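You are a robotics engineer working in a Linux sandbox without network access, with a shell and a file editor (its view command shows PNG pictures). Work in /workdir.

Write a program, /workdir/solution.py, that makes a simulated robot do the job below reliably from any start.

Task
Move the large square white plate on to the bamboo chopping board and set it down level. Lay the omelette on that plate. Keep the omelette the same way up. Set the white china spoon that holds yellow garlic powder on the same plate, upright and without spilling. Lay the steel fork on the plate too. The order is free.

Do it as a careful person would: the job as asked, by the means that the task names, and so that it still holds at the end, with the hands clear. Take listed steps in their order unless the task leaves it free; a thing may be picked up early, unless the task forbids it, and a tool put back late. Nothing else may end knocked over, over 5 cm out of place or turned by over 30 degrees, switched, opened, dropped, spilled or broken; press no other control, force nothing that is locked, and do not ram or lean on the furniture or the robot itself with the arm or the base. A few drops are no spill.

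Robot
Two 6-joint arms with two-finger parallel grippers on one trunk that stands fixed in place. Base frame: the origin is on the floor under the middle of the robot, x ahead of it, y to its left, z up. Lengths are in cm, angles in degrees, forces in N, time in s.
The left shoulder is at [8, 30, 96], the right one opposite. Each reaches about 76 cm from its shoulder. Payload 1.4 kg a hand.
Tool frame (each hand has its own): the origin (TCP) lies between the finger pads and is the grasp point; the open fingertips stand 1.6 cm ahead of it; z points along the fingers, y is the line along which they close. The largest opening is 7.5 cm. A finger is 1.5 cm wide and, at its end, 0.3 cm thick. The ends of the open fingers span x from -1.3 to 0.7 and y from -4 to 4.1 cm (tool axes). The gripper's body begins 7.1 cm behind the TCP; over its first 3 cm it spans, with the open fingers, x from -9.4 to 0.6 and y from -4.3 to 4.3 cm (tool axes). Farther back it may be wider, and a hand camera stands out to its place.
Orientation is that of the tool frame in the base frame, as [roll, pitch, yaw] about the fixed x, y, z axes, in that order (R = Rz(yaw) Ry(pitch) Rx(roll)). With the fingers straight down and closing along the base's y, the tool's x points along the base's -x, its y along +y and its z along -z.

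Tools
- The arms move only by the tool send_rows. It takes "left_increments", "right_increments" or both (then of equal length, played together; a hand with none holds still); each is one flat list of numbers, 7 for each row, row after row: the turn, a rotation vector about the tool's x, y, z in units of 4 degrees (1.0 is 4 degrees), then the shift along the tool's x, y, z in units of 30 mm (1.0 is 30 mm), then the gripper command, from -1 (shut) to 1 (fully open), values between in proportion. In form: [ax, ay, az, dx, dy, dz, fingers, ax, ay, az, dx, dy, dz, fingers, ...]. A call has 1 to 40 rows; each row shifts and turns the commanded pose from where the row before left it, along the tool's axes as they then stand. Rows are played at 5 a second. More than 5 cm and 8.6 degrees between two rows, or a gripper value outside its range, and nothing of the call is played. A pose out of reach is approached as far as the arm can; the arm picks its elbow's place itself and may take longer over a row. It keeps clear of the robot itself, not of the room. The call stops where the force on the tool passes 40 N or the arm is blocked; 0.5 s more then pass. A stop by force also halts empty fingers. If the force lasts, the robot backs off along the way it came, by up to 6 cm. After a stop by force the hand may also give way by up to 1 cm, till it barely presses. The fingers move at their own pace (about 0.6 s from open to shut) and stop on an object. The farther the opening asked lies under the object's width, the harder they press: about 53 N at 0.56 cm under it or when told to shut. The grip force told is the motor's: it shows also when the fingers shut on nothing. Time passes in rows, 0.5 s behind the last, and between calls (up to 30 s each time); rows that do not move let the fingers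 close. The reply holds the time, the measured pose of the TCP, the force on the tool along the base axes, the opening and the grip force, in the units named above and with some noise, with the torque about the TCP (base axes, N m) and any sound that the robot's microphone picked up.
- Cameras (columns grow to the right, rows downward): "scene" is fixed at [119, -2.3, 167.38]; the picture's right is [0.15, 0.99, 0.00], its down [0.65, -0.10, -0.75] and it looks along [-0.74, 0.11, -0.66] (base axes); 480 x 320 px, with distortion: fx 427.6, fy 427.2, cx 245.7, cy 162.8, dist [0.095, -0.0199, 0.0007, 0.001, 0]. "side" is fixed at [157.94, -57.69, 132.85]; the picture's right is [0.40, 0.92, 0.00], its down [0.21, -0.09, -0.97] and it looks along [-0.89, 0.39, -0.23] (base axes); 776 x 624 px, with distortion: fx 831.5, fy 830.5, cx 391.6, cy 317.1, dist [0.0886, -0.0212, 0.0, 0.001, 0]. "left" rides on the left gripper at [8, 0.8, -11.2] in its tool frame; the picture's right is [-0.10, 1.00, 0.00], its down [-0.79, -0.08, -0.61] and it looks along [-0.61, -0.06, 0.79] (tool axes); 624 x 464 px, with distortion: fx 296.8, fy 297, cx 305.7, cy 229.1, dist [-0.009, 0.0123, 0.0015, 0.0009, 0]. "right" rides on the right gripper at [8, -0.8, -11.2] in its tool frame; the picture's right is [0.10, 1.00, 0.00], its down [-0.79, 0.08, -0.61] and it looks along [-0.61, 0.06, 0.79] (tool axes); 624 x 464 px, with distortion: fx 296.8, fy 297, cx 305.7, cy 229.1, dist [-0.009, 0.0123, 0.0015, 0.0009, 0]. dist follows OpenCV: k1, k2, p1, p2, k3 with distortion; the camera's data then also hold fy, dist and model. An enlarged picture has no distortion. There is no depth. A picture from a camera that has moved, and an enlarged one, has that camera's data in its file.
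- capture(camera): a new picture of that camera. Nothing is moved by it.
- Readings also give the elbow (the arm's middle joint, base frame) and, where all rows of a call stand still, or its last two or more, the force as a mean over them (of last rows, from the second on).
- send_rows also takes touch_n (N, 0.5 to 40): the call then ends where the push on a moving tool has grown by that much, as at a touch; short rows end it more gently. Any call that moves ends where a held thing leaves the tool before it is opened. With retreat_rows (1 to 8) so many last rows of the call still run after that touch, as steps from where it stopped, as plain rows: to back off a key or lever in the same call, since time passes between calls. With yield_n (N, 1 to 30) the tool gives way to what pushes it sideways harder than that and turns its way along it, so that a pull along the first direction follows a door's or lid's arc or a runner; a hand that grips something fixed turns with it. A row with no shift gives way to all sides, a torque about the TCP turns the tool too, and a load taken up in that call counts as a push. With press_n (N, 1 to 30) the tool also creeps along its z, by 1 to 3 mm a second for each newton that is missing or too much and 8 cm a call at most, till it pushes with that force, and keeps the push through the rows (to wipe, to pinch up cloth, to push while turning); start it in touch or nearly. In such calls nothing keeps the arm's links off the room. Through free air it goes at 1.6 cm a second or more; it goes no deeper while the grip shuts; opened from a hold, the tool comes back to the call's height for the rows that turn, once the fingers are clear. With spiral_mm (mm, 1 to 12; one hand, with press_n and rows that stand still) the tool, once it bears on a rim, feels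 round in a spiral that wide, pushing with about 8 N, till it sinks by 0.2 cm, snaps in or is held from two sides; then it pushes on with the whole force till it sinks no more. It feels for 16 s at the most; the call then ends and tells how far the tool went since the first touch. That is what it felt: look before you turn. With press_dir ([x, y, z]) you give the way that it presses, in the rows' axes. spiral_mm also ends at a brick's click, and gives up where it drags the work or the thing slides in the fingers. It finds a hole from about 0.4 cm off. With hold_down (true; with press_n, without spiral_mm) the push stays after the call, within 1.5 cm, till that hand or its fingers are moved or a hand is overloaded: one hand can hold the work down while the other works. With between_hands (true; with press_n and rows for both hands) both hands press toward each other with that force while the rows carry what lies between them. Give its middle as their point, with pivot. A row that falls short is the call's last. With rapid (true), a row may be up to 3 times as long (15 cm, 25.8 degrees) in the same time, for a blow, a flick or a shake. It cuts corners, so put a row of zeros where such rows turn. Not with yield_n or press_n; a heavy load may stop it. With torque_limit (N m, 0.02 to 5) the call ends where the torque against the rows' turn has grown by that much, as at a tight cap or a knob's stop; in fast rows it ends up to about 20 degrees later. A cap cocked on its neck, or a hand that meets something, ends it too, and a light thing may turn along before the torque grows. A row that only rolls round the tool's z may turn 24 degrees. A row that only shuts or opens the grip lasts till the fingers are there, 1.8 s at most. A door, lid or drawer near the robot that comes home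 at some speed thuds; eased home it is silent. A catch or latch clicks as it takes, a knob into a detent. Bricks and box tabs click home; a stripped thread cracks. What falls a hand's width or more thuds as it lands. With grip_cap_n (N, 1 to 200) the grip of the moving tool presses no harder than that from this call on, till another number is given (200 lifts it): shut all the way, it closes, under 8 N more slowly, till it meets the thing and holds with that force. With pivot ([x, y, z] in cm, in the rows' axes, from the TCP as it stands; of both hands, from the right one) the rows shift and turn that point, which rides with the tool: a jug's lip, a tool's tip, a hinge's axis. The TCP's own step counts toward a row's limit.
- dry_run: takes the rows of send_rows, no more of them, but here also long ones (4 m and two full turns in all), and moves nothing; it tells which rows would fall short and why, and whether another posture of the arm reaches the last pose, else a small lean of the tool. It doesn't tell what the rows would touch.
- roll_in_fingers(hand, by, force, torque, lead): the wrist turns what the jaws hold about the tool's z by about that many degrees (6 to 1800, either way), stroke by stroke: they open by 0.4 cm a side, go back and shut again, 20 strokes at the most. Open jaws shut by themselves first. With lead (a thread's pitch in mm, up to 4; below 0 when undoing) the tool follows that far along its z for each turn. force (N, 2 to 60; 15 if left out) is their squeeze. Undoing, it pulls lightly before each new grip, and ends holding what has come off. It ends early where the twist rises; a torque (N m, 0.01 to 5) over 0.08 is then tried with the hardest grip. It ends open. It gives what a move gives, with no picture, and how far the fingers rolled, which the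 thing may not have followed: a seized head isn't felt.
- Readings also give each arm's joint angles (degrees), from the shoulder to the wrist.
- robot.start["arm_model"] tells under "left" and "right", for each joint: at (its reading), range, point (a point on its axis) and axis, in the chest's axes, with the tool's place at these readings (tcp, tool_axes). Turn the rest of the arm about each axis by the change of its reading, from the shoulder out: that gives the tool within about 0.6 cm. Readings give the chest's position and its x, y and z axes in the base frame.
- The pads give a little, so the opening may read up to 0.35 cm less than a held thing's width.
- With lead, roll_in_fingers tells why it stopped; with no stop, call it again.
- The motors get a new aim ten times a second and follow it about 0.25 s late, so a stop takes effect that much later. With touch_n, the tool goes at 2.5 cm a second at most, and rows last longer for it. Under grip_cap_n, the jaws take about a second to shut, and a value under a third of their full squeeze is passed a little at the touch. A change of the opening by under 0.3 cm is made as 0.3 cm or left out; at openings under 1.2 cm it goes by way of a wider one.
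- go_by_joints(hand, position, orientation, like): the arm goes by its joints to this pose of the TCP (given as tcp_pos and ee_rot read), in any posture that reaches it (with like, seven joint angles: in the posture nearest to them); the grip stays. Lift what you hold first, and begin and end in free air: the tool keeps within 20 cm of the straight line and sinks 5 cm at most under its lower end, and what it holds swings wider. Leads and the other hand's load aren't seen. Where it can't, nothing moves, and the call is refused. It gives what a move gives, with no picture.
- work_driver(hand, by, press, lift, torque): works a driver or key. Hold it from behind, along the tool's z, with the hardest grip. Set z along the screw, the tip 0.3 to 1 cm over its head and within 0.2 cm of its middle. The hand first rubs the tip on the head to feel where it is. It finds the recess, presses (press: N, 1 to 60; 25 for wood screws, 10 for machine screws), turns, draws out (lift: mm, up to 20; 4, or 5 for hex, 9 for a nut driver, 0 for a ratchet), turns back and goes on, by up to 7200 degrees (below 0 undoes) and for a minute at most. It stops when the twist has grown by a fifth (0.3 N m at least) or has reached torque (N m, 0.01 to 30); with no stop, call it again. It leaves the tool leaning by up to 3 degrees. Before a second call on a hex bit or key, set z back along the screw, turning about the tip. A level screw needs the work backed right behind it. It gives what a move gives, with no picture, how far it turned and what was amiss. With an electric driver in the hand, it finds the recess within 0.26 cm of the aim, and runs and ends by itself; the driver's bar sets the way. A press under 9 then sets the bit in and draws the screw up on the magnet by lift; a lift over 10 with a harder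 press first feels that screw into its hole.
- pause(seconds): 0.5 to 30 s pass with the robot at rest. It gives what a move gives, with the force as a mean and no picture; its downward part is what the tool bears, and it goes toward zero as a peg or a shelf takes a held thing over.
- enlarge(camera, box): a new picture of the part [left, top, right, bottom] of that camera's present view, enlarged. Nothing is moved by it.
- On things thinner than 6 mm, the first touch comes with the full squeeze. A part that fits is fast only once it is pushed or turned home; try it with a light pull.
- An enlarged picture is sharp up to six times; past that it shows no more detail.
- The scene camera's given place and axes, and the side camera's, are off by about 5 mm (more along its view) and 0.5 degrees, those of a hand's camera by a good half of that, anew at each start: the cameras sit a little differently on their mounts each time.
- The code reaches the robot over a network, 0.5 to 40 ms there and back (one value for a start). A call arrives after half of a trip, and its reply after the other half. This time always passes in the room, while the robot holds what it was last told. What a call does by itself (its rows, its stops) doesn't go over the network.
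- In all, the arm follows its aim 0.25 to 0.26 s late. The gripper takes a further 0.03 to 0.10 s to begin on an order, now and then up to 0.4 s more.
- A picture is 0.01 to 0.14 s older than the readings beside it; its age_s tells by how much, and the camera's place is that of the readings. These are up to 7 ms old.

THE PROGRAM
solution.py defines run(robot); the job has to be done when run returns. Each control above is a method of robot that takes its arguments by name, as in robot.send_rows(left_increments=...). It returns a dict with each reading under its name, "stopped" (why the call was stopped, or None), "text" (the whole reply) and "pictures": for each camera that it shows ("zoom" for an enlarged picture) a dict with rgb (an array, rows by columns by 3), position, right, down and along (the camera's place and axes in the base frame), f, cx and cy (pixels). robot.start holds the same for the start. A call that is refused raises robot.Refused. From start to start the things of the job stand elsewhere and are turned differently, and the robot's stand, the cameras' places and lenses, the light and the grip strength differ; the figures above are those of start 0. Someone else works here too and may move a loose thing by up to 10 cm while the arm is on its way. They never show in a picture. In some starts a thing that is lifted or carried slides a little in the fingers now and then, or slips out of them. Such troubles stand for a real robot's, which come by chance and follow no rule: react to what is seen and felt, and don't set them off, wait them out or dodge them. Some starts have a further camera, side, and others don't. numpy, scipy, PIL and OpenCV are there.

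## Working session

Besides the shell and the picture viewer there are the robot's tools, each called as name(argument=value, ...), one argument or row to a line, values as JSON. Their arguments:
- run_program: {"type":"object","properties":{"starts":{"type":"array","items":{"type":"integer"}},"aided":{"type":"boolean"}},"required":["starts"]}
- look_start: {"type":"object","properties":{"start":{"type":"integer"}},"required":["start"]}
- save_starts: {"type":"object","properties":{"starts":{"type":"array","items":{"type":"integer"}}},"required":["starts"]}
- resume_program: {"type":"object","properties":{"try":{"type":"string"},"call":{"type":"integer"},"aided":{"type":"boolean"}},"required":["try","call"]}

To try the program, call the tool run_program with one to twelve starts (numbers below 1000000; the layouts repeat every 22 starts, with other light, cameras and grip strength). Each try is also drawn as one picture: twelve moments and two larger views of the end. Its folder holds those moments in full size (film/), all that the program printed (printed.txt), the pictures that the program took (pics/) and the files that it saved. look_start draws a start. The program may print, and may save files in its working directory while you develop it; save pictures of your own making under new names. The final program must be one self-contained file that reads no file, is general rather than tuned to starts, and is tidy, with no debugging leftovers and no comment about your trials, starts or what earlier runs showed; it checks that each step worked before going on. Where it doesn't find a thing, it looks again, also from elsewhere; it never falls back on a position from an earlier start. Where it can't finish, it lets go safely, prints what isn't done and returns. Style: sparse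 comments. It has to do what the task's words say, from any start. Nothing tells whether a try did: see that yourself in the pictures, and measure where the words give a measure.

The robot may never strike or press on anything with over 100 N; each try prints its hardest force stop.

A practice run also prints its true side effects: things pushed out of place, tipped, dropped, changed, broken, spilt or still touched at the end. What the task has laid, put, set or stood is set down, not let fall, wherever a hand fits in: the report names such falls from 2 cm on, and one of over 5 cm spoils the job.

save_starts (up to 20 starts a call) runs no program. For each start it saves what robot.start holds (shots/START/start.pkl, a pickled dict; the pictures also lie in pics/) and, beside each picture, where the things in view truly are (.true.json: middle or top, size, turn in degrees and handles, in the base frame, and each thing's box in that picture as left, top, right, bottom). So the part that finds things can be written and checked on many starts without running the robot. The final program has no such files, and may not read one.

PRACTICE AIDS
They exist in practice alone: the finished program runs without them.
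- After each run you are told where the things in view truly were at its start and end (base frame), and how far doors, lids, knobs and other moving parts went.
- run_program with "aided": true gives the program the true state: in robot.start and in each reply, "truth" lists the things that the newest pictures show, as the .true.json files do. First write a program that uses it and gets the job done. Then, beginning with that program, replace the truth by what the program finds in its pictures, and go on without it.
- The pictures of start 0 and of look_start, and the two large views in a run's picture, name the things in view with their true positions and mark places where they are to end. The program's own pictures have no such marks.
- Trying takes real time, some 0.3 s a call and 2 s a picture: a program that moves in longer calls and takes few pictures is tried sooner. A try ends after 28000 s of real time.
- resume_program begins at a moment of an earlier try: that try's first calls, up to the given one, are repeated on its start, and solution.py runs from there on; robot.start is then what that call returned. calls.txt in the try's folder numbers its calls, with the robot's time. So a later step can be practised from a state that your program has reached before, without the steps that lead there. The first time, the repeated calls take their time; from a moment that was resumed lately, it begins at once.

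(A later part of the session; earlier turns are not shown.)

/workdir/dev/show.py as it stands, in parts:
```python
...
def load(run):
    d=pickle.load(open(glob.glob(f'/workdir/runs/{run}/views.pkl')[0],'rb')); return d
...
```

View /workdir/viz/a.png

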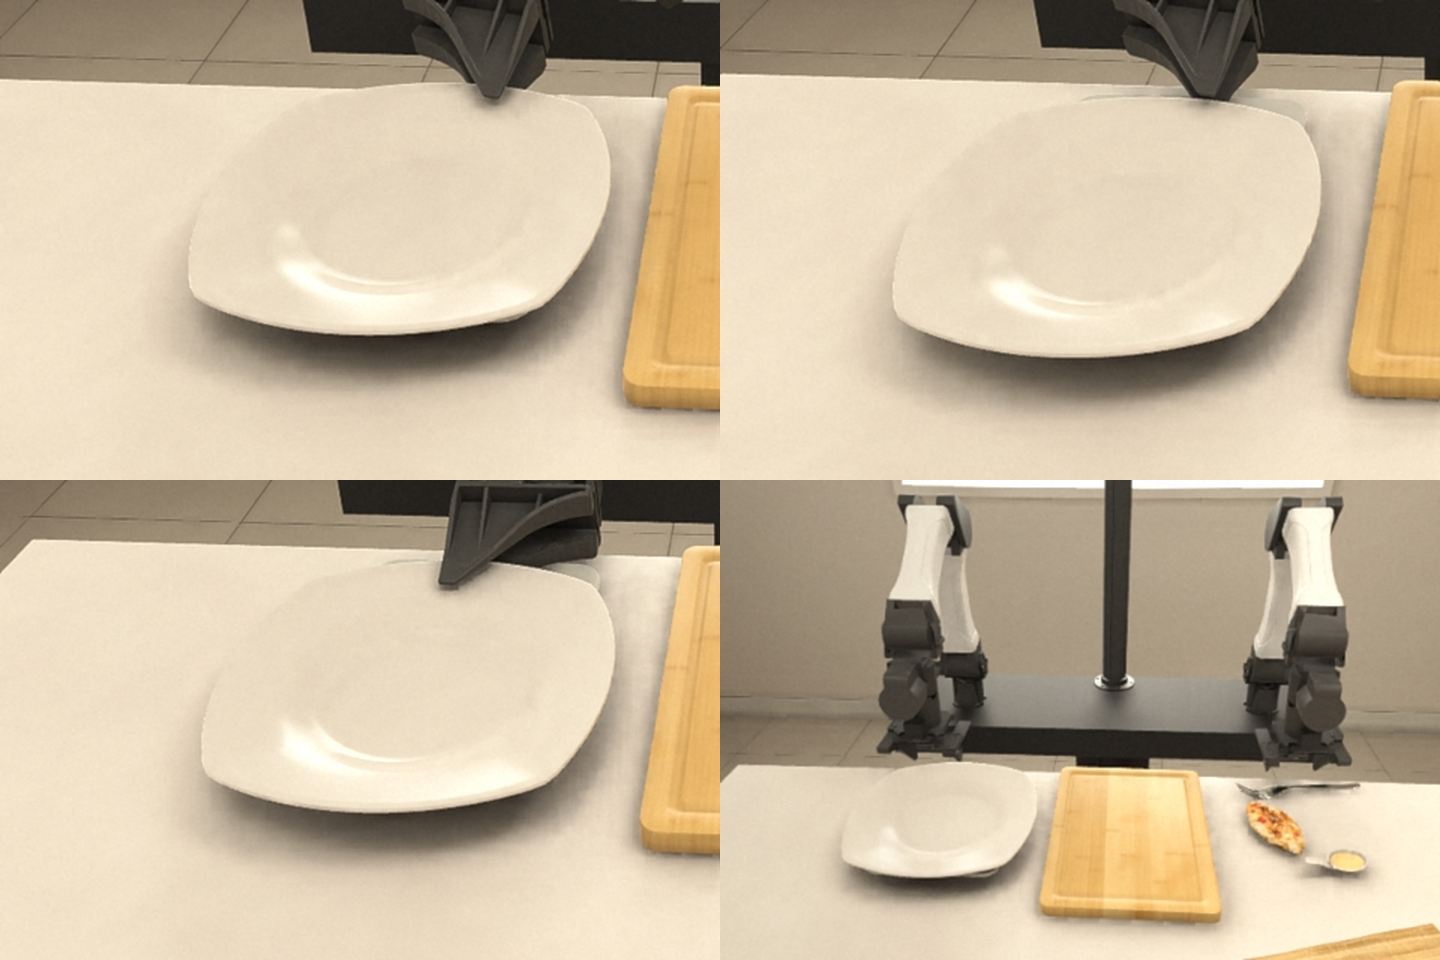

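```bash
cd /workdir && grep "^#\(4[3-9]\|5[0-3]\|6[2-9]\|7[01]\) .*miss" runs/025_start265/trace.txt | sed -E 's/ +/ /g; s/F=.*//' | cut -c1-130; python3 - <<'EOF'
import pickle,numpy as np
L=pickle.load(open('/workdir/runs/025_start265/calls.pkl','rb'))
for i in list(range(8,29))+list(range(42,52)):
    n,k,r=L[i]
    if n=='send_rows': print(i+1,len(k.get('left_increments',[]))//7,r.get('left_joint angles'),r.get('left_tcp_pos'),r.get('left_wrist_force'))
EOF
for s in 019_start111 018_start67; do grep "calibrate left\|plate_plan\|0, 200" runs/$s/trace.txt | sed -E 's/ +/ /g' | cut -c1-200; done; ls dev
```

```text
#43 travel miss [0.06 0.08 0.36] [-0.3 0.1 -0.3] z=101.22 bias [ 0.11 0.36 -0.44 -0.01 -0.2 0.17] 
#45 glide miss [0.11 0.01 0.43] [-0.5 -0.2 0.1] z=95.29 bias [ 0.12 0.62 -0.28 -0.03 -0.19 0.16] 
#46 settle miss [-0.04 -0.04 0.14] [-0.1 -0.1 -0.2] z=95.00 bias [ 0.12 0.76 -0.34 -0.02 -0.2 0.16] 
#47 glide miss [-0.06 -0.03 -0.25] [ 0.1 -0. 0. ] z=93.66 bias [ 0.07 0.53 -0.36 0.16 -0.12 0.13] 
#47 settle miss [-0.06 -0.03 -0.25] [ 0.1 -0. 0. ] z=93.66 bias [ 0.07 0.53 -0.36 0.16 -0.12 0.13] 
#50 glide miss [ 0.24 0.05 -1.13] [1.4 0.3 0.1] z=93.48 bias [ 0.07 0.53 -0.36 0.16 -0.12 0.13] 
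#51 glide miss [-0.04 -0.06 -1.26] [ 1.4 0.4 -0. ] z=99.35 bias [ 0.07 -0.45 -0.5 0.13 -0.11 0.12] 
#53 travel miss [-0.06 0.02 0.4 ] [ 0.7 -1. -0.3] z=105.40 bias [ 0.14 0.16 -0.06 0.05 0.11 -0.06] 
#62 travel miss [ 0.06 0.12 -0.02] [-0.1 0.2 -0. ] z=100.84 bias [ 0.15 0.36 -0.29 -0.12 -0.08 0.19] 
#64 glide miss [0.15 0.09 0.33] [-0.3 -0. 0.2] z=95.19 bias [ 0.11 0.61 -0.19 -0.32 -0.12 0.22] 
#65 settle miss [-0.08 -0.05 -0.26] [ 0.2 0.2 -0.1] z=94.60 bias [ 0.1 0.41 -0.16 -0.47 -0.13 0.29] 
#66 glide miss [-0.62 -0.28 0.55] [-0.9 -0.6 0.1] z=94.47 bias [ 0.55 0.81 -0.36 0.04 0.52 0.46] 
#67 settle miss [0.36 0.08 0.23] [ 0.2 -0.2 -0. ] z=94.14 bias [ 0.15 0.78 -0.07 0.1 0.31 -0.03] 
#70 glide miss [ 0.16 0.11 -1.67] [ 1.8 0.7 -0.1] z=93.37 bias [ 0.15 0.78 -0.07 0.1 0.31 -0.03] 
#71 glide miss [-0.01 -0.14 -1.74] [ 1.7 0.9 -0.3] z=99.33 bias [ 0.14 -0.41 -0.34 -0. 0.22 -0.02] 
10 1 [-17.9, -29.8, 0.0, 108.8, 80.8, 90.6, -0.1] [21.12, 35.06, 105.41] [1.0, 0.1, 3.0]
12 14 [26.9, -0.1, 0.0, 83.4, 67.0, 93.1, 6.1] [36.23, 15.13, 108.14] [-2.4, 2.2, -3.8]
15 29 [-34.8, -65.6, 0.0, 157.3, 22.8, 35.4, -111.3] [30.32, 33.3, 105.15] [2.1, -0.9, 2.0]
18 20 [72.0, -12.0, 0.0, 134.0, 10.1, 153.8, -50.1] [30.02, 9.15, 103.99] [0.7, 3.3, -0.8]
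21 40 [-16.7, -18.6, 0.0, 125.2, 50.6, 31.4, 24.6] [30.15, 21.44, 104.84] [-1.5, -1.6, -1.8]
24 36 [31.2, -44.5, 0.0, 144.6, 19.5, 97.1, -84.5] [33.94, 20.58, 104.54] [0.9, 1.3, 2.1]
27 36 [26.8, -36.5, 0.0, 148.8, 7.3, 76.2, 82.6] [29.55, 8.93, 101.85] [-1.7, -0.4, 1.0]
43 35 [69.6, 42.9, 0.0, 74.8, -5.4, 142.9, -69.2] [40.61, -17.92, 102.51] [-1.7, 6.9, 0.1]
45 7 [69.9, 48.4, 0.0, 79.3, -15.6, 143.5, -69.0] [40.52, -18.23, 96.59] [0.2, 1.1, 2.9]
46 2 [69.8, 48.6, 0.0, 79.4, -15.6, 143.5, -69.1] [40.6, -18.13, 96.3] [0.5, 0.2, 2.2]
47 8 [65.8, 55.5, 0.0, 70.4, -15.6, 140.0, -71.9] [44.89, -18.98, 95.01] [-3.2, 7.6, 0.7]
49 3 [65.8, 55.5, 0.0, 70.4, -15.6, 140.0, -71.9] [44.9, -18.99, 95.02] [-2.1, 6.2, 1.0]
50 8 [69.9, 50.5, 0.0, 79.0, -15.7, 143.7, -69.4] [40.56, -18.3, 94.76] [1.7, -4.2, -0.4]
51 7 [69.7, 45.0, 0.0, 74.8, -5.7, 143.5, -69.2] [40.65, -18.0, 100.62] [0.8, 0.2, -2.5]
#29 calibrate left [-0.51 0.78 1.1 0.54 -2.3 -1.62 0.22 0.2 -0.51 -0.31 -2.24 -0.17 0. -0.4 0.2 0.34 0.04] [0.26, 0.24, 0.39, 0.39, 0.51, 0.27, 0.11] t=49.9
#40 plate_plan . -> plan m=-0.39 lean=1 bank=78 hold=(-10.63 3.18 2.11 y78) place=(53.56 2.13 91.75 y1)
#51 grip (0, 200) o=0.4 f=50.9 z=93.82
#29 calibrate left [-1.06 0.58 1.19 0.42 -2.36 -1.8 0.97 0.14 -0.08 0.23 -2. 0.09 -0.16 0.21 0.01 -0.02 0.01] [0.31, 0.4, 0.44, 0.3, 0.41, 0.44, 0.22] t=48.8
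#40 plate_plan . -> plan m=-0.49 lean=1 bank=78 hold=(-10.63 3.18 2.11 y78) place=(54.51 1.83 91.75 y14)
#48 grip (0, 200) o=0.42 f=50.6 z=93.57
all.pkl
all2.pkl
arm0.py
b1.py
build.py
cams.py
chk.py
ed.py
ev.py
ev2.py
exp1.py
exp2.py
exp3.py
exp4.py
exp5.py
fk1.py
fk2.py
fk3.py
inject.py
kin.py
lag.py
lib.py
mkcfg.py
mont.py
p1.py
p2.py
pics.py
rect.py
show.py
slide.py
sum.sh
summ.py
t1.py
tp.py
tr.sh
trace.py
truecam.py
v1.py
v10.py
v11.py
v12.py
v13.py
v14.py
v2.py
v3.py
v4.py
v5.py
v6.py
v7.py
v8.py
v9.py
vis0.py
```

```bash
cd /workdir; wc -l src/*.py; cat src/f_job.py
```

```text
  155 src/a_geom.py
  161 src/b_shapes.py
  280 src/c_vision.py
  210 src/d_arm.py
  233 src/e_room.py
  443 src/f_job.py
 1482 total


# ---------------------------------------------------------------- the job

STEPS = {"plate": "the plate is not on the board", "omelette": "the omelette is not on the plate",
         "fork": "the fork is not on the plate", "spoon": "the garlic spoon is not on the plate"}
TRIES = 18


class Lost(Trouble):
    """A thing is not where it was taken to be."""


class Job:
    def __init__(self, robot):
        self.robot = robot
        self.arms = {hand: Arm(robot, hand) for hand in MOUNT}
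        self.left = self.arms["left"]
        self.scene = View(robot.start["pictures"]["scene"])
        self.room = Room()
        self.at_work = self.hold = None
        self.dropped, self.misses, self.searches = set(), Counter(), 0

    # ------------------------------------------------------------ getting about

    def travel(self, arm, goal, pace=4.0):
        """By the joints, in an arc that clears everything."""
        start, end = arm.q, arm.motors(goal)
        points = hand_points(arm.gap)
        for lift in range(0, 41, 5):
            def way(t):
                return start + t * (end - start) - [0, lift * np.sin(np.pi * t), 0, 0, 0, 0]

            poses = [arm.pose_at(way(t)) for t in np.linspace(0, 1, 21)]
            swept = np.array([pose.carry(points) for pose in poses])
            over = np.minimum(self.room.headroom(swept, 1.5), swept[..., 2].min(1) - COUNTER - 3)
            steps = np.array([apart(a, b) for a, b in zip(poses, poses[1:])]).max(0) * 20
            path = [way(t) for t in eased(int(1.4 * max(steps[0], steps[1] / 1.8) / pace) + 2)]
            if over.min() >= min(over[0], over[-1], 2.5) - 0.3 and arm.can_follow(path):
                return arm.follow(path)
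        raise Trouble(f"the {arm.hand} arm has no free way")

    def park(self, arm):
        side = np.sign(MOUNT[arm.hand][1])
        goal = Pose(np.array([21.0, 35 * side, 105]), tool_axes(18 * side, 20))
        if arm.pose.p[2] < COUNTER:
            arm.glide(Pose(np.r_[arm.pose.p[:2] - [3, 0], COUNTER + 10], arm.pose.R), 2.5)
        if apart(arm.pose, goal)[0] > 2:
            self.travel(arm, goal)
        if np.greater(apart(arm.aim, arm.reading), (0.8, 2.0)).any():  # a stop has left the aim out of step
            arm.aim_here()

    # ------------------------------------------------------------ looking

    def zoom(self, low, high):
        """An enlarged scene picture of that part of the counter."""
        corners = self.scene.project(box_points(*zip(low, high), (COUNTER, COUNTER + 5)))
        size = np.array(self.scene.free.shape[::-1])
        box = np.r_[corners.min(0).clip(0, size - 40), corners.max(0).clip(40, size)]
        view = photo(self.robot, "scene", box)
        view.pose, view.plate = self.scene.pose, self.room.get("plate")
        for arm in self.arms.values():
            view.hide(arm.bodies())
        return view

    def hand_view(self):
        view = self.left.look()
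        view.plate = self.room.get("plate")
        return view

    def around(self, name, reach):
        return self.room[name].p[:2] - reach, self.room[name].p[:2] + reach

    def zoom_on(self, name, spare=4.0):
        return self.zoom(*self.around(name, SHAPES[name].size + spare))

    def overview(self, x, y):
        """What the left hand sees of that spot from high up."""
        arm = self.left
        heading = np.degrees(np.arctan2(*((x, y) - MOUNT["left"][:2])[::-1]))
        back, lean = combinations(range(2, 36, 2), range(0, 41, 5))
        poses = Pose([x, y, COUNTER + 15] - back[:, None] * rot("z", heading)[:, 0], tool_axes(heading, lean))
        seen = (poses @ arm.mount).inverse().carry(np.array([[x, y, COUNTER + 2]]))[:, 0]
        merit = enough(arm.room(poses), 4, 10) - 5 * np.abs(seen[:, 1] / seen[:, 2] + 0.33) - 0.02 * lean
        if arm.gap < FULL_OPENING:
            arm.grip(FULL_OPENING)
        self.travel(arm, poses.pick(merit.argmax()))
        return self.hand_view()

    def locate(self, name, views, area, least=0.02):
        """Finds the thing anew, and tells how far it has moved and turned."""
        shape, before = SHAPES[name], self.room.get(name)
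        pose, evidence = find(shape, views, self.room.grounds(name), *area, before)
        if evidence < least:
            raise Lost(f"the {name} is not to be seen")
        before = before or pose
        self.room[name] = pose.turned_like(before, shape.period)
        return np.hypot(*(pose.p - before.p)[:2]), abs(wrap(pose.yaw - before.yaw, shape.period))

    def confirm(self, name, views, within, turned):
        distance, angle = self.locate(name, views, self.around(name, 12))
        if distance > within or angle > turned:
            raise Lost(f"the {name} has been moved")

    def board_view(self, spare):
        view = self.zoom_on("board", spare)
        view.hide([self.room.body("plate")])
        return view

    def board_is_there(self):
        return refine(BOARD, [self.board_view(2)], level(COUNTER), self.room["board"], 0)[1] > -0.01

    def survey(self):
        """Finds board and plate, and sets the scene camera right by the board."""
        for arm in self.arms.values():
            self.park(arm)
        self.room.clear()
        whole = self.zoom(*AREA)
        for name in ("board", "plate"):
            self.locate(name, [whole], AREA)
        view, board = self.board_view(0), self.room["board"]

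        def poses(x):
            return Pose(view.given.p + x[:3], turn(x[3:6]) @ view.given.R), flat_pose(x[6], x[7], COUNTER, x[8])

        fit = Fit([0] * 6 + [*board.p[:2], board.yaw], [0.5] * 3 + [0.4] * 3 + [0.6, 0.6, 2])
        if fit.add_outline(view, poses):
            self.scene.pose, self.room["board"] = poses(fit.x)
        self.locate("plate", [self.zoom_on("plate")], self.around("plate", 2))
        self.room["scale"] = flat_pose(*self.room["plate"].p[:2], COUNTER, 0)

    def calibrate(self, arm):
        arm.errors, views = Fit(ERROR_MEAN, ERROR_SPREAD), []
        arm.grip(FULL_OPENING)
        for goal in itertools.islice(board_views(self.room, arm), 14):
            try:
                self.travel(arm, goal)
            except Trouble:
                continue
            view = arm.look()
            view.hide([self.room.body("plate")], 8 if views else 25)
            if arm.learn_board(view, self.room["board"]):
                views.append(view)
            if len(views) == 6:
                break
        if len(views) < 4 or not self.board_is_there():
            raise Lost(f"the {arm.hand} hand's camera does not find the board")
        arm.learn_fingertips(views)
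        arm.calibrated = True

    def seek(self, names):
        """Searches the whole counter; for what is not plain to see, also with the hand from changing places."""
        (x0, y0), (x1, y1) = AREA
        wide, close = [self.zoom((x0, y - 21), (x1, y + 21)) for y in np.linspace(y0 + 19, y1 - 19, 3)], []
        for least in (0.12, 0.03):
            for view in wide + close if "plate" not in names else ():
                view.hide([self.room.body("scale")])
            for name in set(names) - set(self.room):
                with contextlib.suppress(Lost):
                    self.locate(name, wide + close, AREA, least / 2)
                    area, view = self.around(name, 5), self.zoom_on(name)
                    del self.room[name]
                    self.locate(name, [view] + close, area, least)
            if close or set(names) <= set(self.room):
                return
            self.searches += 1
            x, y = self.room["board"].p[:2] + [(3, 6), (-6, 0), (-2, -5)][self.searches % 3]
            close = [self.overview(x, y + aside) for aside in ((-25, -5) if "plate" in names else (0, 15, 32))]
            self.park(self.left)

    def refresh(self, names):
        for name in set(names) & set(self.room):
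            try:
                self.locate(name, [self.zoom_on(name)], self.around(name, 5), 0.1)
            except Lost:
                del self.room[name]
        if not set(names) <= set(self.room):
            self.seek(names)

    def look_round(self):
        """Finds everything afresh, with the arms out of the way."""
        for arm in self.arms.values():
            self.park(arm)
        self.refresh(["plate"])
        if "plate" not in self.room:
            raise Lost("the plate is not to be found")
        if not self.board_is_there():
            self.locate("board", [self.board_view(11)], self.around("board", 12))
        self.refresh(GRIPS)

    # ------------------------------------------------------------ taking hold and letting go

    def is_holding(self):
        arm, name = self.at_work
        if name == "plate":
            return arm.gap == 0 and 0.12 < arm.opening < 1.2
        grip = GRIPS[name]
        if not grip.shut:
            return arm.gap == 0 and -0.75 < arm.opening - grip.width < 1.3
        while arm.squeeze < 1.2 and grip.shut - 1.1 < arm.gap <= grip.shut:
            arm.grip(arm.gap - 0.4, rest=3)
        return arm.squeeze > 0.4

    def check_hold(self):
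        if not self.is_holding():
            raise Lost(f"the {self.at_work[1]} is not in the fingers")

    def let_go(self):
        """Ends a step that went wrong: sets down what is still held, and gets the hand clear."""
        arm, name = self.at_work
        hold, self.hold = self.hold, None
        self.misses[name] += 1
        if hold:
            arm.grip(arm.gap, rest=5)
            if self.is_holding():
                sink = self.room.without(name).headroom((arm.pose @ hold.inverse()).carry(SHAPES[name].feet))
                arm.glide(backed(arm.pose, 0, -sink), 0.4, exactly=False, free=False)
            elif name in ("omelette", "fork"):
                self.dropped.add(name)
        self.release()

    def release(self):
        arm, name = self.at_work
        self.hold = None
        if arm.load is not NO_LOAD:
            goal = arm.pose
            arm.load, arm.bias = NO_LOAD, np.zeros(6)
            arm.trace([goal], exactly=False, free=False)
        start = arm.pose
        if name == "plate":
            arm.grip(RIM_OPENING, rest=3)
            arm.glide(backed(arm.pose, 4.5), 0.8, exactly=False, free=False)
            clear = backed(start, 4.5, 6)
        else:
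            arm.grip(max(arm.gap, arm.opening + RELEASE * (arm.squeeze > 2), GRIPS[name].width + RELEASE), rest=4)
            arm.glide(backed(arm.pose, 0, 2.6), 0.7, exactly=False, free=False)
            clear = hover(start)
        self.at_work = None
        arm.glide(clear, exactly=False)

    # ------------------------------------------------------------ the plate

    def plate_plan(self):
        for arm in self.arms.values():
            for plan in plate_plans(self.room, arm)[:6]:
                take, put = self.room["plate"] @ plan.hold, plan.place @ plan.hold
                stops = [backed(take, 4.5, 6), backed(take, 4.5), take, put, backed(put, 4.5), backed(put, 4.5, 6)]
                ends = [arm.q] + [arm.motors(pose) for pose in stops]
                if arm.can_follow(np.vstack([np.linspace(a, b, 6) for a, b in zip(ends, ends[1:])])):
                    return plan
        raise Trouble("the plate is out of reach")

    def take_plate(self, arm, hold):
        arm.grip(RIM_OPENING)
        self.travel(arm, backed(self.room["plate"] @ hold, 4.5, 6))
        self.confirm("plate", [self.zoom_on("plate")], 1.0, 5)
        take = self.room["plate"] @ hold
        arm.glide(backed(take, 4.5))
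        arm.settle(backed(take, 4.5))
        self.at_work = arm, "plate"
        arm.glide(take, 0.8)
        arm.settle(take, tries=1)
        self.confirm("plate", [self.zoom_on("plate")], 0.7, 5)
        arm.grip(0, 200, rest=4)
        self.check_hold()
        self.hold = self.room["plate"].inverse() @ arm.pose

    def carry_plate(self, arm, place):
        start, end = arm.pose @ self.hold.inverse(), place.shifted(PLATE_LIFT * UP)
        arm.trace([between(start, end, t) @ self.hold for t in eased(int(apart(start, end)[0]) + 3)])
        arm.settle(end @ self.hold, 0.4)
        self.check_hold()
        self.room["plate"] = end

    def move_plate(self):
        plan = self.plate_plan()
        arm, place = plan.arm, plan.place
        if not arm.calibrated:
            return self.calibrate(arm)
        self.take_plate(arm, plan.hold)
        origin, lifted = self.room["plate"], backed(arm.pose, 0, PLATE_LIFT)
        arm.load = PLATE_WEIGHT, self.hold.inverse().p
        arm.glide(lifted, 0.4)
        arm.settle(lifted)
        self.carry_plate(arm, place)
        if not self.board_is_there():
            place = origin
            self.carry_plate(arm, place)
        arm.glide(place @ self.hold, 0.4, free=False)
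        self.room["plate"] = place
        self.release()

    # ------------------------------------------------------------ the things

    def close_in(self, name):
        """Brings the hand over the thing, until a fresh look agrees with the plan."""
        arm = self.left
        if arm.gap < FULL_OPENING:
            arm.grip(FULL_OPENING)
        for _ in range(5):
            plan = laying_plan(self.room, arm, name)
            if plan is None:
                raise Trouble(f"there is no safe way to take the {name}")
            self.travel(arm, hover(self.room[name] @ plan.hold))
            views = [self.hand_view(), self.zoom(*self.around(name, 20))]
            moves = [self.locate(name, views, self.around(name, 12))]
            for other in set(GRIPS) & set(self.room) - {name}:
                if apart(self.room[other], self.room[name])[0] < 18 and not self.room.is_laid(other):
                    with contextlib.suppress(Lost):
                        moves.append((self.locate(other, views, self.around(other, 11), 0.2)[0] / 2, 0))
            if (np.array(moves) < (1.2, 10)).all():
                return plan
        raise Lost(f"the {name} does not stay in place")

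    def look_at_hold(self, views):
        """Notes how the thing now sits in the fingers."""
        arm, name = self.at_work
        self.check_hold()
        thing = arm.pose @ self.hold.inverse()
        seen, evidence = find(SHAPES[name], views, [level(thing.p[2])], thing.p[:2] - 3, thing.p[:2] + 3, thing)
        swing = wrap(seen.yaw - thing.yaw, SHAPES[name].period)
        if evidence > 0.12 and abs(swing) < 50 and not GRIPS[name].droop:
            self.hold = Pose(seen.p, rot("z", swing) @ thing.R).inverse() @ arm.pose

    def aim(self, name, hold):
        """The hand's pose on the thing; it keeps its present turn if the joints allow no other."""
        arm, thing = self.left, self.room[name]
        if arm.room(thing @ hold) < 2.5:
            thing = Pose(thing.p, arm.pose.R @ hold.R.T)
        return thing @ hold

    def pick_up(self, name):
        arm, grip = self.left, GRIPS[name]
        plan = self.close_in(name)
        arm.grip(plan.opening)
        arm.glide(backed(self.aim(name, plan.hold), 0, 2.8))
        self.at_work = arm, name
        views = [self.hand_view(), self.zoom_on(name)]
        self.confirm(name, views, 1.5, 12)
        close, evidence = refine(SHAPES[name], views[:1], plane(self.room[name]), self.room[name])
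        if evidence > 0.15:
            self.room[name] = close
        self.dropped.discard(name)
        arm.lower(backed(self.aim(name, plan.hold), 0, -grip.deeper * min(self.misses[name], 2)))
        arm.grip(grip.shut, grip.force, rest=7)
        self.check_hold()
        self.hold = self.room[name].inverse() @ arm.pose
        self.look_at_hold([self.hand_view(), self.zoom_on(name)])
        del self.room[name]
        return plan.place

    def carry(self, place):
        """Takes what is held to over that place, no higher than need be."""
        arm, name = self.at_work
        shape, thing = SHAPES[name], arm.pose @ self.hold.inverse()
        feet = shape.feet - GRIPS[name].droop * (0.3 + 0.7 * np.abs(shape.feet[:, :1]) / shape.size) * UP
        way = self.room.way_across(np.vstack([feet, self.hold.carry(hand_points(arm.opening))]),
                                   flat_pose(*thing.p, thing.yaw), place, 1.2, 1.2)
        arm.glide(way.pick(0) @ self.hold, 0.7)
        if (arm.pose @ self.hold.inverse()).p[2] < way.p[0, 2] - 0.4:
            arm.settle(way.pick(0) @ self.hold, tries=1)
        self.check_hold()
        arm.trace([way.pick(k) @ self.hold for k in range(1, len(way.p))])

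    def follow_plate(self, views):
        """Notes where the plate and its load are now, and tells whether it has been moved."""
        before, load = self.room["plate"], [name for name in GRIPS if self.room.is_laid(name)]
        pose, evidence = find(PLATE, views, self.room.grounds("plate"), *self.around("plate", 11), before)
        if evidence < 0.1 or apart(before, pose)[0] < 1.5:
            return False
        self.room["plate"] = pose.turned_like(before, PLATE.period)
        for name in load:
            self.room[name] = self.room["plate"] @ before.inverse() @ self.room[name]
        return True

    def lay(self, name):
        arm, place = self.left, self.pick_up(name)

        def best(otherwise):
            merit, place = best_place(self.room, arm, name, self.hold)
            return place if np.isfinite(merit) else otherwise

        for _ in range(2):
            place = best(place)
            self.carry(place)
            views = [self.hand_view(), self.zoom_on("plate", 8)]
            if not self.follow_plate(views):
                break
        else:
            raise Lost("the plate does not stay in place")
        self.look_at_hold(views)
        height = (arm.pose @ self.hold.inverse()).p[2] - place.p[2]
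        arm.glide(backed(place @ self.hold, 0, height), 0.7)
        arm.lower(place @ self.hold)
        self.room[name] = place
        self.release()

    # ------------------------------------------------------------ all in turn

    def undone(self):
        return [name for name in STEPS if not self.room.is_laid(name)]

    def next_thing(self):
        """The first that is easy to take, or else the easiest; also what has fallen on to the plate."""
        merits, undone = {}, self.undone()
        for name in (set(undone) | self.dropped) & set(self.room):
            plan = laying_plan(self.room, self.left, name)
            if plan and (name in undone or plan.merit > -3 and self.misses[name] < 3):
                merits[name] = -(self.misses[name] // 3), min(plan.merit + 3, 0)
        if undone and not merits:
            raise Lost(f"the {undone[0]} is not to be found, or cannot be taken")
        return max((name for name in GRIPS if name in merits), key=merits.get, default=None)

    def step(self):
        """Looks, does the next thing that is needed, and tells whether nothing was."""
        if self.at_work:
            self.let_go()
        if not self.left.calibrated:
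            self.survey()
            self.calibrate(self.left)
        self.look_round()
        name = "plate" if "plate" in self.undone() else self.next_thing()
        if name == "plate":
            self.move_plate()
        elif name:
            self.lay(name)
        return name is None


def run(robot):
    job, trouble = Job(robot), "out of tries"
    for _ in range(TRIES):
        try:
            if job.step():
                return
        except Trouble as error:
            trouble = error
    with contextlib.suppress(Trouble):
        if job.at_work:
            job.let_go()
        for arm in job.arms.values():
            job.park(arm)
    print("Not done:", "; ".join(STEPS[name] for name in job.undone()), f"({trouble})")
```

```bash
cd /workdir; cat src/d_arm.py
```

```text
# ---------------------------------------------------------------- one arm

SAG = np.array([0.0, 0.06, -0.06, 0.39, 1.1, 1.1])  # degrees per N m that the motors do not read
GIVE = np.array([0.75, 0.75, 0.75, 5.7, 5.7, 5.7])  # and those that they do read
LINK_WEIGHTS, HAND_MIDDLE = np.array([14.4, 9.6, 4.6, 3.9, 7.4]), [-4.2, 0, -10.5]
SWING_PLAY = 0.14
FRICTION_LAG = np.array([0.17, 0.3, 0.3, 0.25, 0.25, 0.2])
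# Joint offsets, shift and tilt of the mount, shift and turn of the camera.
ERROR_MEAN = [0, 0.15, 0.7, 0, 0, 0, 0, 0, -0.3, 0, -1.05, 0, 0, 0, 0, 0, 0]
ERROR_SPREAD = [1, 0.6, 0.8, 3, 3, 3, 1.6, 1.3, 0.6, 0.6, 0.6, 0.3, 0.3, 0.3, 0.3, 0.3, 0.3]
NO_LOAD = 0.0, np.zeros(3)
TIP_MARKS = np.array([[0.62, -3.93, 1.6], [0.62, 3.93, 1.6]])


class Stopped(Trouble):
    """The robot cut a move short."""


def eased(count):
    t = np.arange(1, count + 1) / count
    return t - np.sin(2 * np.pi * t) / (4 * np.pi)


def between(start, end, t):
    return Pose(start.p + t * (end.p - start.p), turn(t * turn_of(end.R @ start.R.T)) @ start.R)


def backed(pose, back, up=0.0):
    return pose.shifted(up * UP - back * pose.R[..., 2])


def apart(a, b):
    return np.linalg.norm(a.p - b.p), np.linalg.norm(turn_of(a.R @ b.R.T))


class Arm:
    """Poses are true ones; joint angles are the motors'."""

    def __init__(self, robot, hand):
        self.robot, self.hand = robot, hand
        self.read(robot.start)
        self.aim, self.bias, self.gap = self.reading, np.zeros(6), FULL_OPENING
        self.mount = self.reading.inverse() @ View(robot.start["pictures"][hand]).given
        self.errors = Fit(ERROR_MEAN, ERROR_SPREAD)
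        self.load = NO_LOAD
        self.calibrated = False

    def read(self, reply):
        self.reply = reply
        self.reading = Pose(np.array(reply[self.hand + "_tcp_pos"], float),
                            Rotation.from_euler("xyz", reply[self.hand + "_ee_rot"], degrees=True).as_matrix())
        self.q = joints(self.hand, self.reading)
        self.opening, self.squeeze = reply[self.hand + "_opening"], reply[self.hand + "_grasp_force"]

    def aim_here(self):
        self.aim, self.bias = self.reading, np.zeros(6)

    def torques(self, q, own):
        bones, tool = skeleton(self.hand, q), forward(self.hand, q)
        swung = rot("z", q[0])
        axes = [UP, swung[:, 1], swung[:, 1], swung[:, 1], (tool.R @ rot("z", -q[5]))[:, 0], tool.R[:, 2]]
        weights = np.r_[own * LINK_WEIGHTS, self.load[0]]
        places = np.vstack([(bones[:-1] + bones[1:]) / 2, bones[-1], tool.carry(np.array([HAND_MIDDLE, self.load[1]]))])
        return np.array([np.cross(weights[first:] @ (places[first:] - bones[pivot]), -UP) @ axis / 100
                         for axis, pivot, first in zip(axes, (0, 0, 1, 2, 3, 3), (0, 0, 1, 2, 4, 4))])

    def sag(self, q):
        return SAG * self.torques(q, 1)

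    def droop(self, q):
        return -GIVE * self.torques(q, 0)

    def footing(self, x):
        tilt = turn([x[9], x[10], 0])
        return Pose(MOUNT[self.hand] + x[6:9] - tilt @ MOUNT[self.hand], tilt)

    def bent(self, q):
        play = -SWING_PLAY * np.sign(joints(self.hand, self.aim)[0] - q[0])
        return q + self.sag(q) + [play, 0, 0, 0, 0, 0]

    def tool_at(self, bent, x):
        return self.footing(x) @ forward(self.hand, bent + x[:6])

    def lens(self, x):
        return Pose(self.mount.p + x[11:14], turn(x[14:17]) @ self.mount.R)

    @property
    def pose(self):
        return self.tool_at(self.bent(self.q), self.errors.x)

    def pose_at(self, q):
        return self.tool_at(q + self.sag(q), self.errors.x)

    def rough_motors(self, poses):
        return joints(self.hand, self.footing(self.errors.x).inverse() @ poses) - self.errors.x[:6]

    def motors(self, pose):
        q = self.rough_motors(pose)
        return q - self.sag(q)

    def room(self, poses):
        """Degrees left to the nearest joint limit."""
        q = self.rough_motors(poses)
        return np.minimum(slack(q), slack(q + self.errors.x[:6]) + 1)

    def bodies(self):
        bones = skeleton(self.hand, self.q)
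        cube = box_points(*[(-5, 5)] * 3)
        links = [np.vstack([a + cube, b + cube]) for a, b in zip(bones[:-1], bones[1:])]
        stalk = np.vstack([box_points((-2, 8), (-1.5, 1.5), (-13.5, -11.5))])
        return links + [self.pose.carry(part) for part in hand_parts(self.opening) + [stalk]]

    def look(self):
        view = photo(self.robot, self.hand)
        view.bent = self.bent(joints(self.hand, view.given @ self.mount.inverse()))
        self.place_view(view)
        tool = view.pose @ self.lens(self.errors.x).inverse()
        view.hide([tool.carry(part) for part in hand_parts(self.opening)[:4]], 5 if self.calibrated else 10)
        return view

    def place_view(self, view):
        view.pose = self.tool_at(view.bent, self.errors.x) @ self.lens(self.errors.x)

    def learn_board(self, view, board):
        return self.errors.add_outline(view, lambda x: (self.tool_at(view.bent, x) @ self.lens(x), board))

    def learn_fingertips(self, views):
        """The open fingers are what stays dark in all the views."""
        view, grey, tips = views[0], np.max([v.grey for v in views], 0), []
        for guess in view.project(TIP_MARKS, self.mount):
            x, y = np.meshgrid(guess[0] + np.arange(-22, 22, 0.25), guess[1] + np.arange(-22, 28, 0.25))
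            window = sample(grey, np.dstack([x, y]))
            labels, _ = ndimage.label(window < (np.percentile(window, 3) + np.percentile(window, 70)) / 2)
            finger = labels == np.bincount(labels[-1], labels[-1] > 0).argmax()
            if not labels[-1].any() or finger[0].any():
                return
            top = y[finger].min()
            tips.append([x[finger & (y < top + 2)].mean(), top])
        self.errors.add(lambda x: np.repeat(view.project(TIP_MARKS, self.lens(x)) - tips, 12, 0).ravel())

    def rows(self, aims):
        steps = [a.inverse() @ b for a, b in zip([self.aim] + aims, aims)]
        fingers = 2 * self.gap / FULL_OPENING - 1
        return {self.hand + "_increments":
                [float(v) for step in steps for v in (*turn_of(step.R) / 4, *step.p / 3, fingers)]}

    def can_follow(self, path):
        aims = [forward(self.hand, path[k]) for k in np.unique(np.linspace(0, len(path) - 1, 30).astype(int))]
        try:
            return "every row is in reach" in self.robot.dry_run(**self.rows(aims))["text"]
        except self.robot.Refused:
            return False

    def play(self, path, rest=1, **options):
        """Sends the motors through these joint angles."""
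        aims = [self.aim]
        for q in path:
            start, goal = aims[-1], forward(self.hand, q)
            distance, angle = apart(start, goal)
            count = int(max(distance / 4.5, angle / 8)) + 1
            aims += [between(start, goal, (k + 1) / count) for k in range(count)]
        aims = aims[1:] + aims[-1:] * rest
        while aims:
            now, aims = aims[:40], aims[40:]
            self.read(self.robot.send_rows(**self.rows(now), **options))
            self.aim = now[-1]
            if self.reply["stopped"] or "out of reach" in self.reply["text"]:
                self.aim_here()
                raise Stopped(self.reply["stopped"] or "out of reach")

    def follow(self, path, free=True, **options):
        """Like play, but ahead of the joints' friction and lag, which it learns in free air."""
        path = np.array(path)
        moving = np.clip((path - np.vstack([[self.q] * 3, path])[:len(path)]) / 0.2, -1, 1)
        self.play([q + FRICTION_LAG * m + self.bias + self.droop(q) for q, m in zip(path, moving)], **options)
        if free:
            self.bias = np.clip(self.bias + 0.8 * np.abs(moving[-1]) * (path[-1] - self.q), -4, 4)

    def trace(self, poses, exactly=True, **options):
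        path = np.array([self.motors(pose) for pose in poses])
        if exactly and slack(path).min() < min(slack(self.q), 0) - 0.5:
            raise Trouble("the way is out of reach")
        self.follow(path.clip(*JOINT_RANGE.T), **options)

    def glide(self, goal, pace=1.5, **options):
        """Straight to the goal, at about pace cm a row."""
        start = self.pose
        distance, angle = apart(start, goal)
        self.trace([between(start, goal, t) for t in eased(int(max(distance, angle / 2.5) / pace) + 2)], **options)

    def settle(self, goal, within=0.3, tries=3):
        for _ in range(tries):
            distance, angle = apart(self.pose, goal)
            if distance < within and angle < 8 * within:
                break
            self.follow([self.motors(goal)])

    def lower(self, goal):
        """The last of the way down, gently and far enough."""
        self.glide(backed(goal, 0, 0.7), 0.6)
        self.glide(goal, 0.25, free=False)
        short = self.pose.p[2] - goal.p[2]
        if short > 0.15:
            self.play([joints(self.hand, self.aim.shifted(-min(short, 0.4) * UP))])

    def grip(self, gap, force=None, rest=1):
        self.gap = float(np.clip(gap, 0, FULL_OPENING))
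        self.play([], rest, **({"grip_cap_n": force} if force else {}))
```

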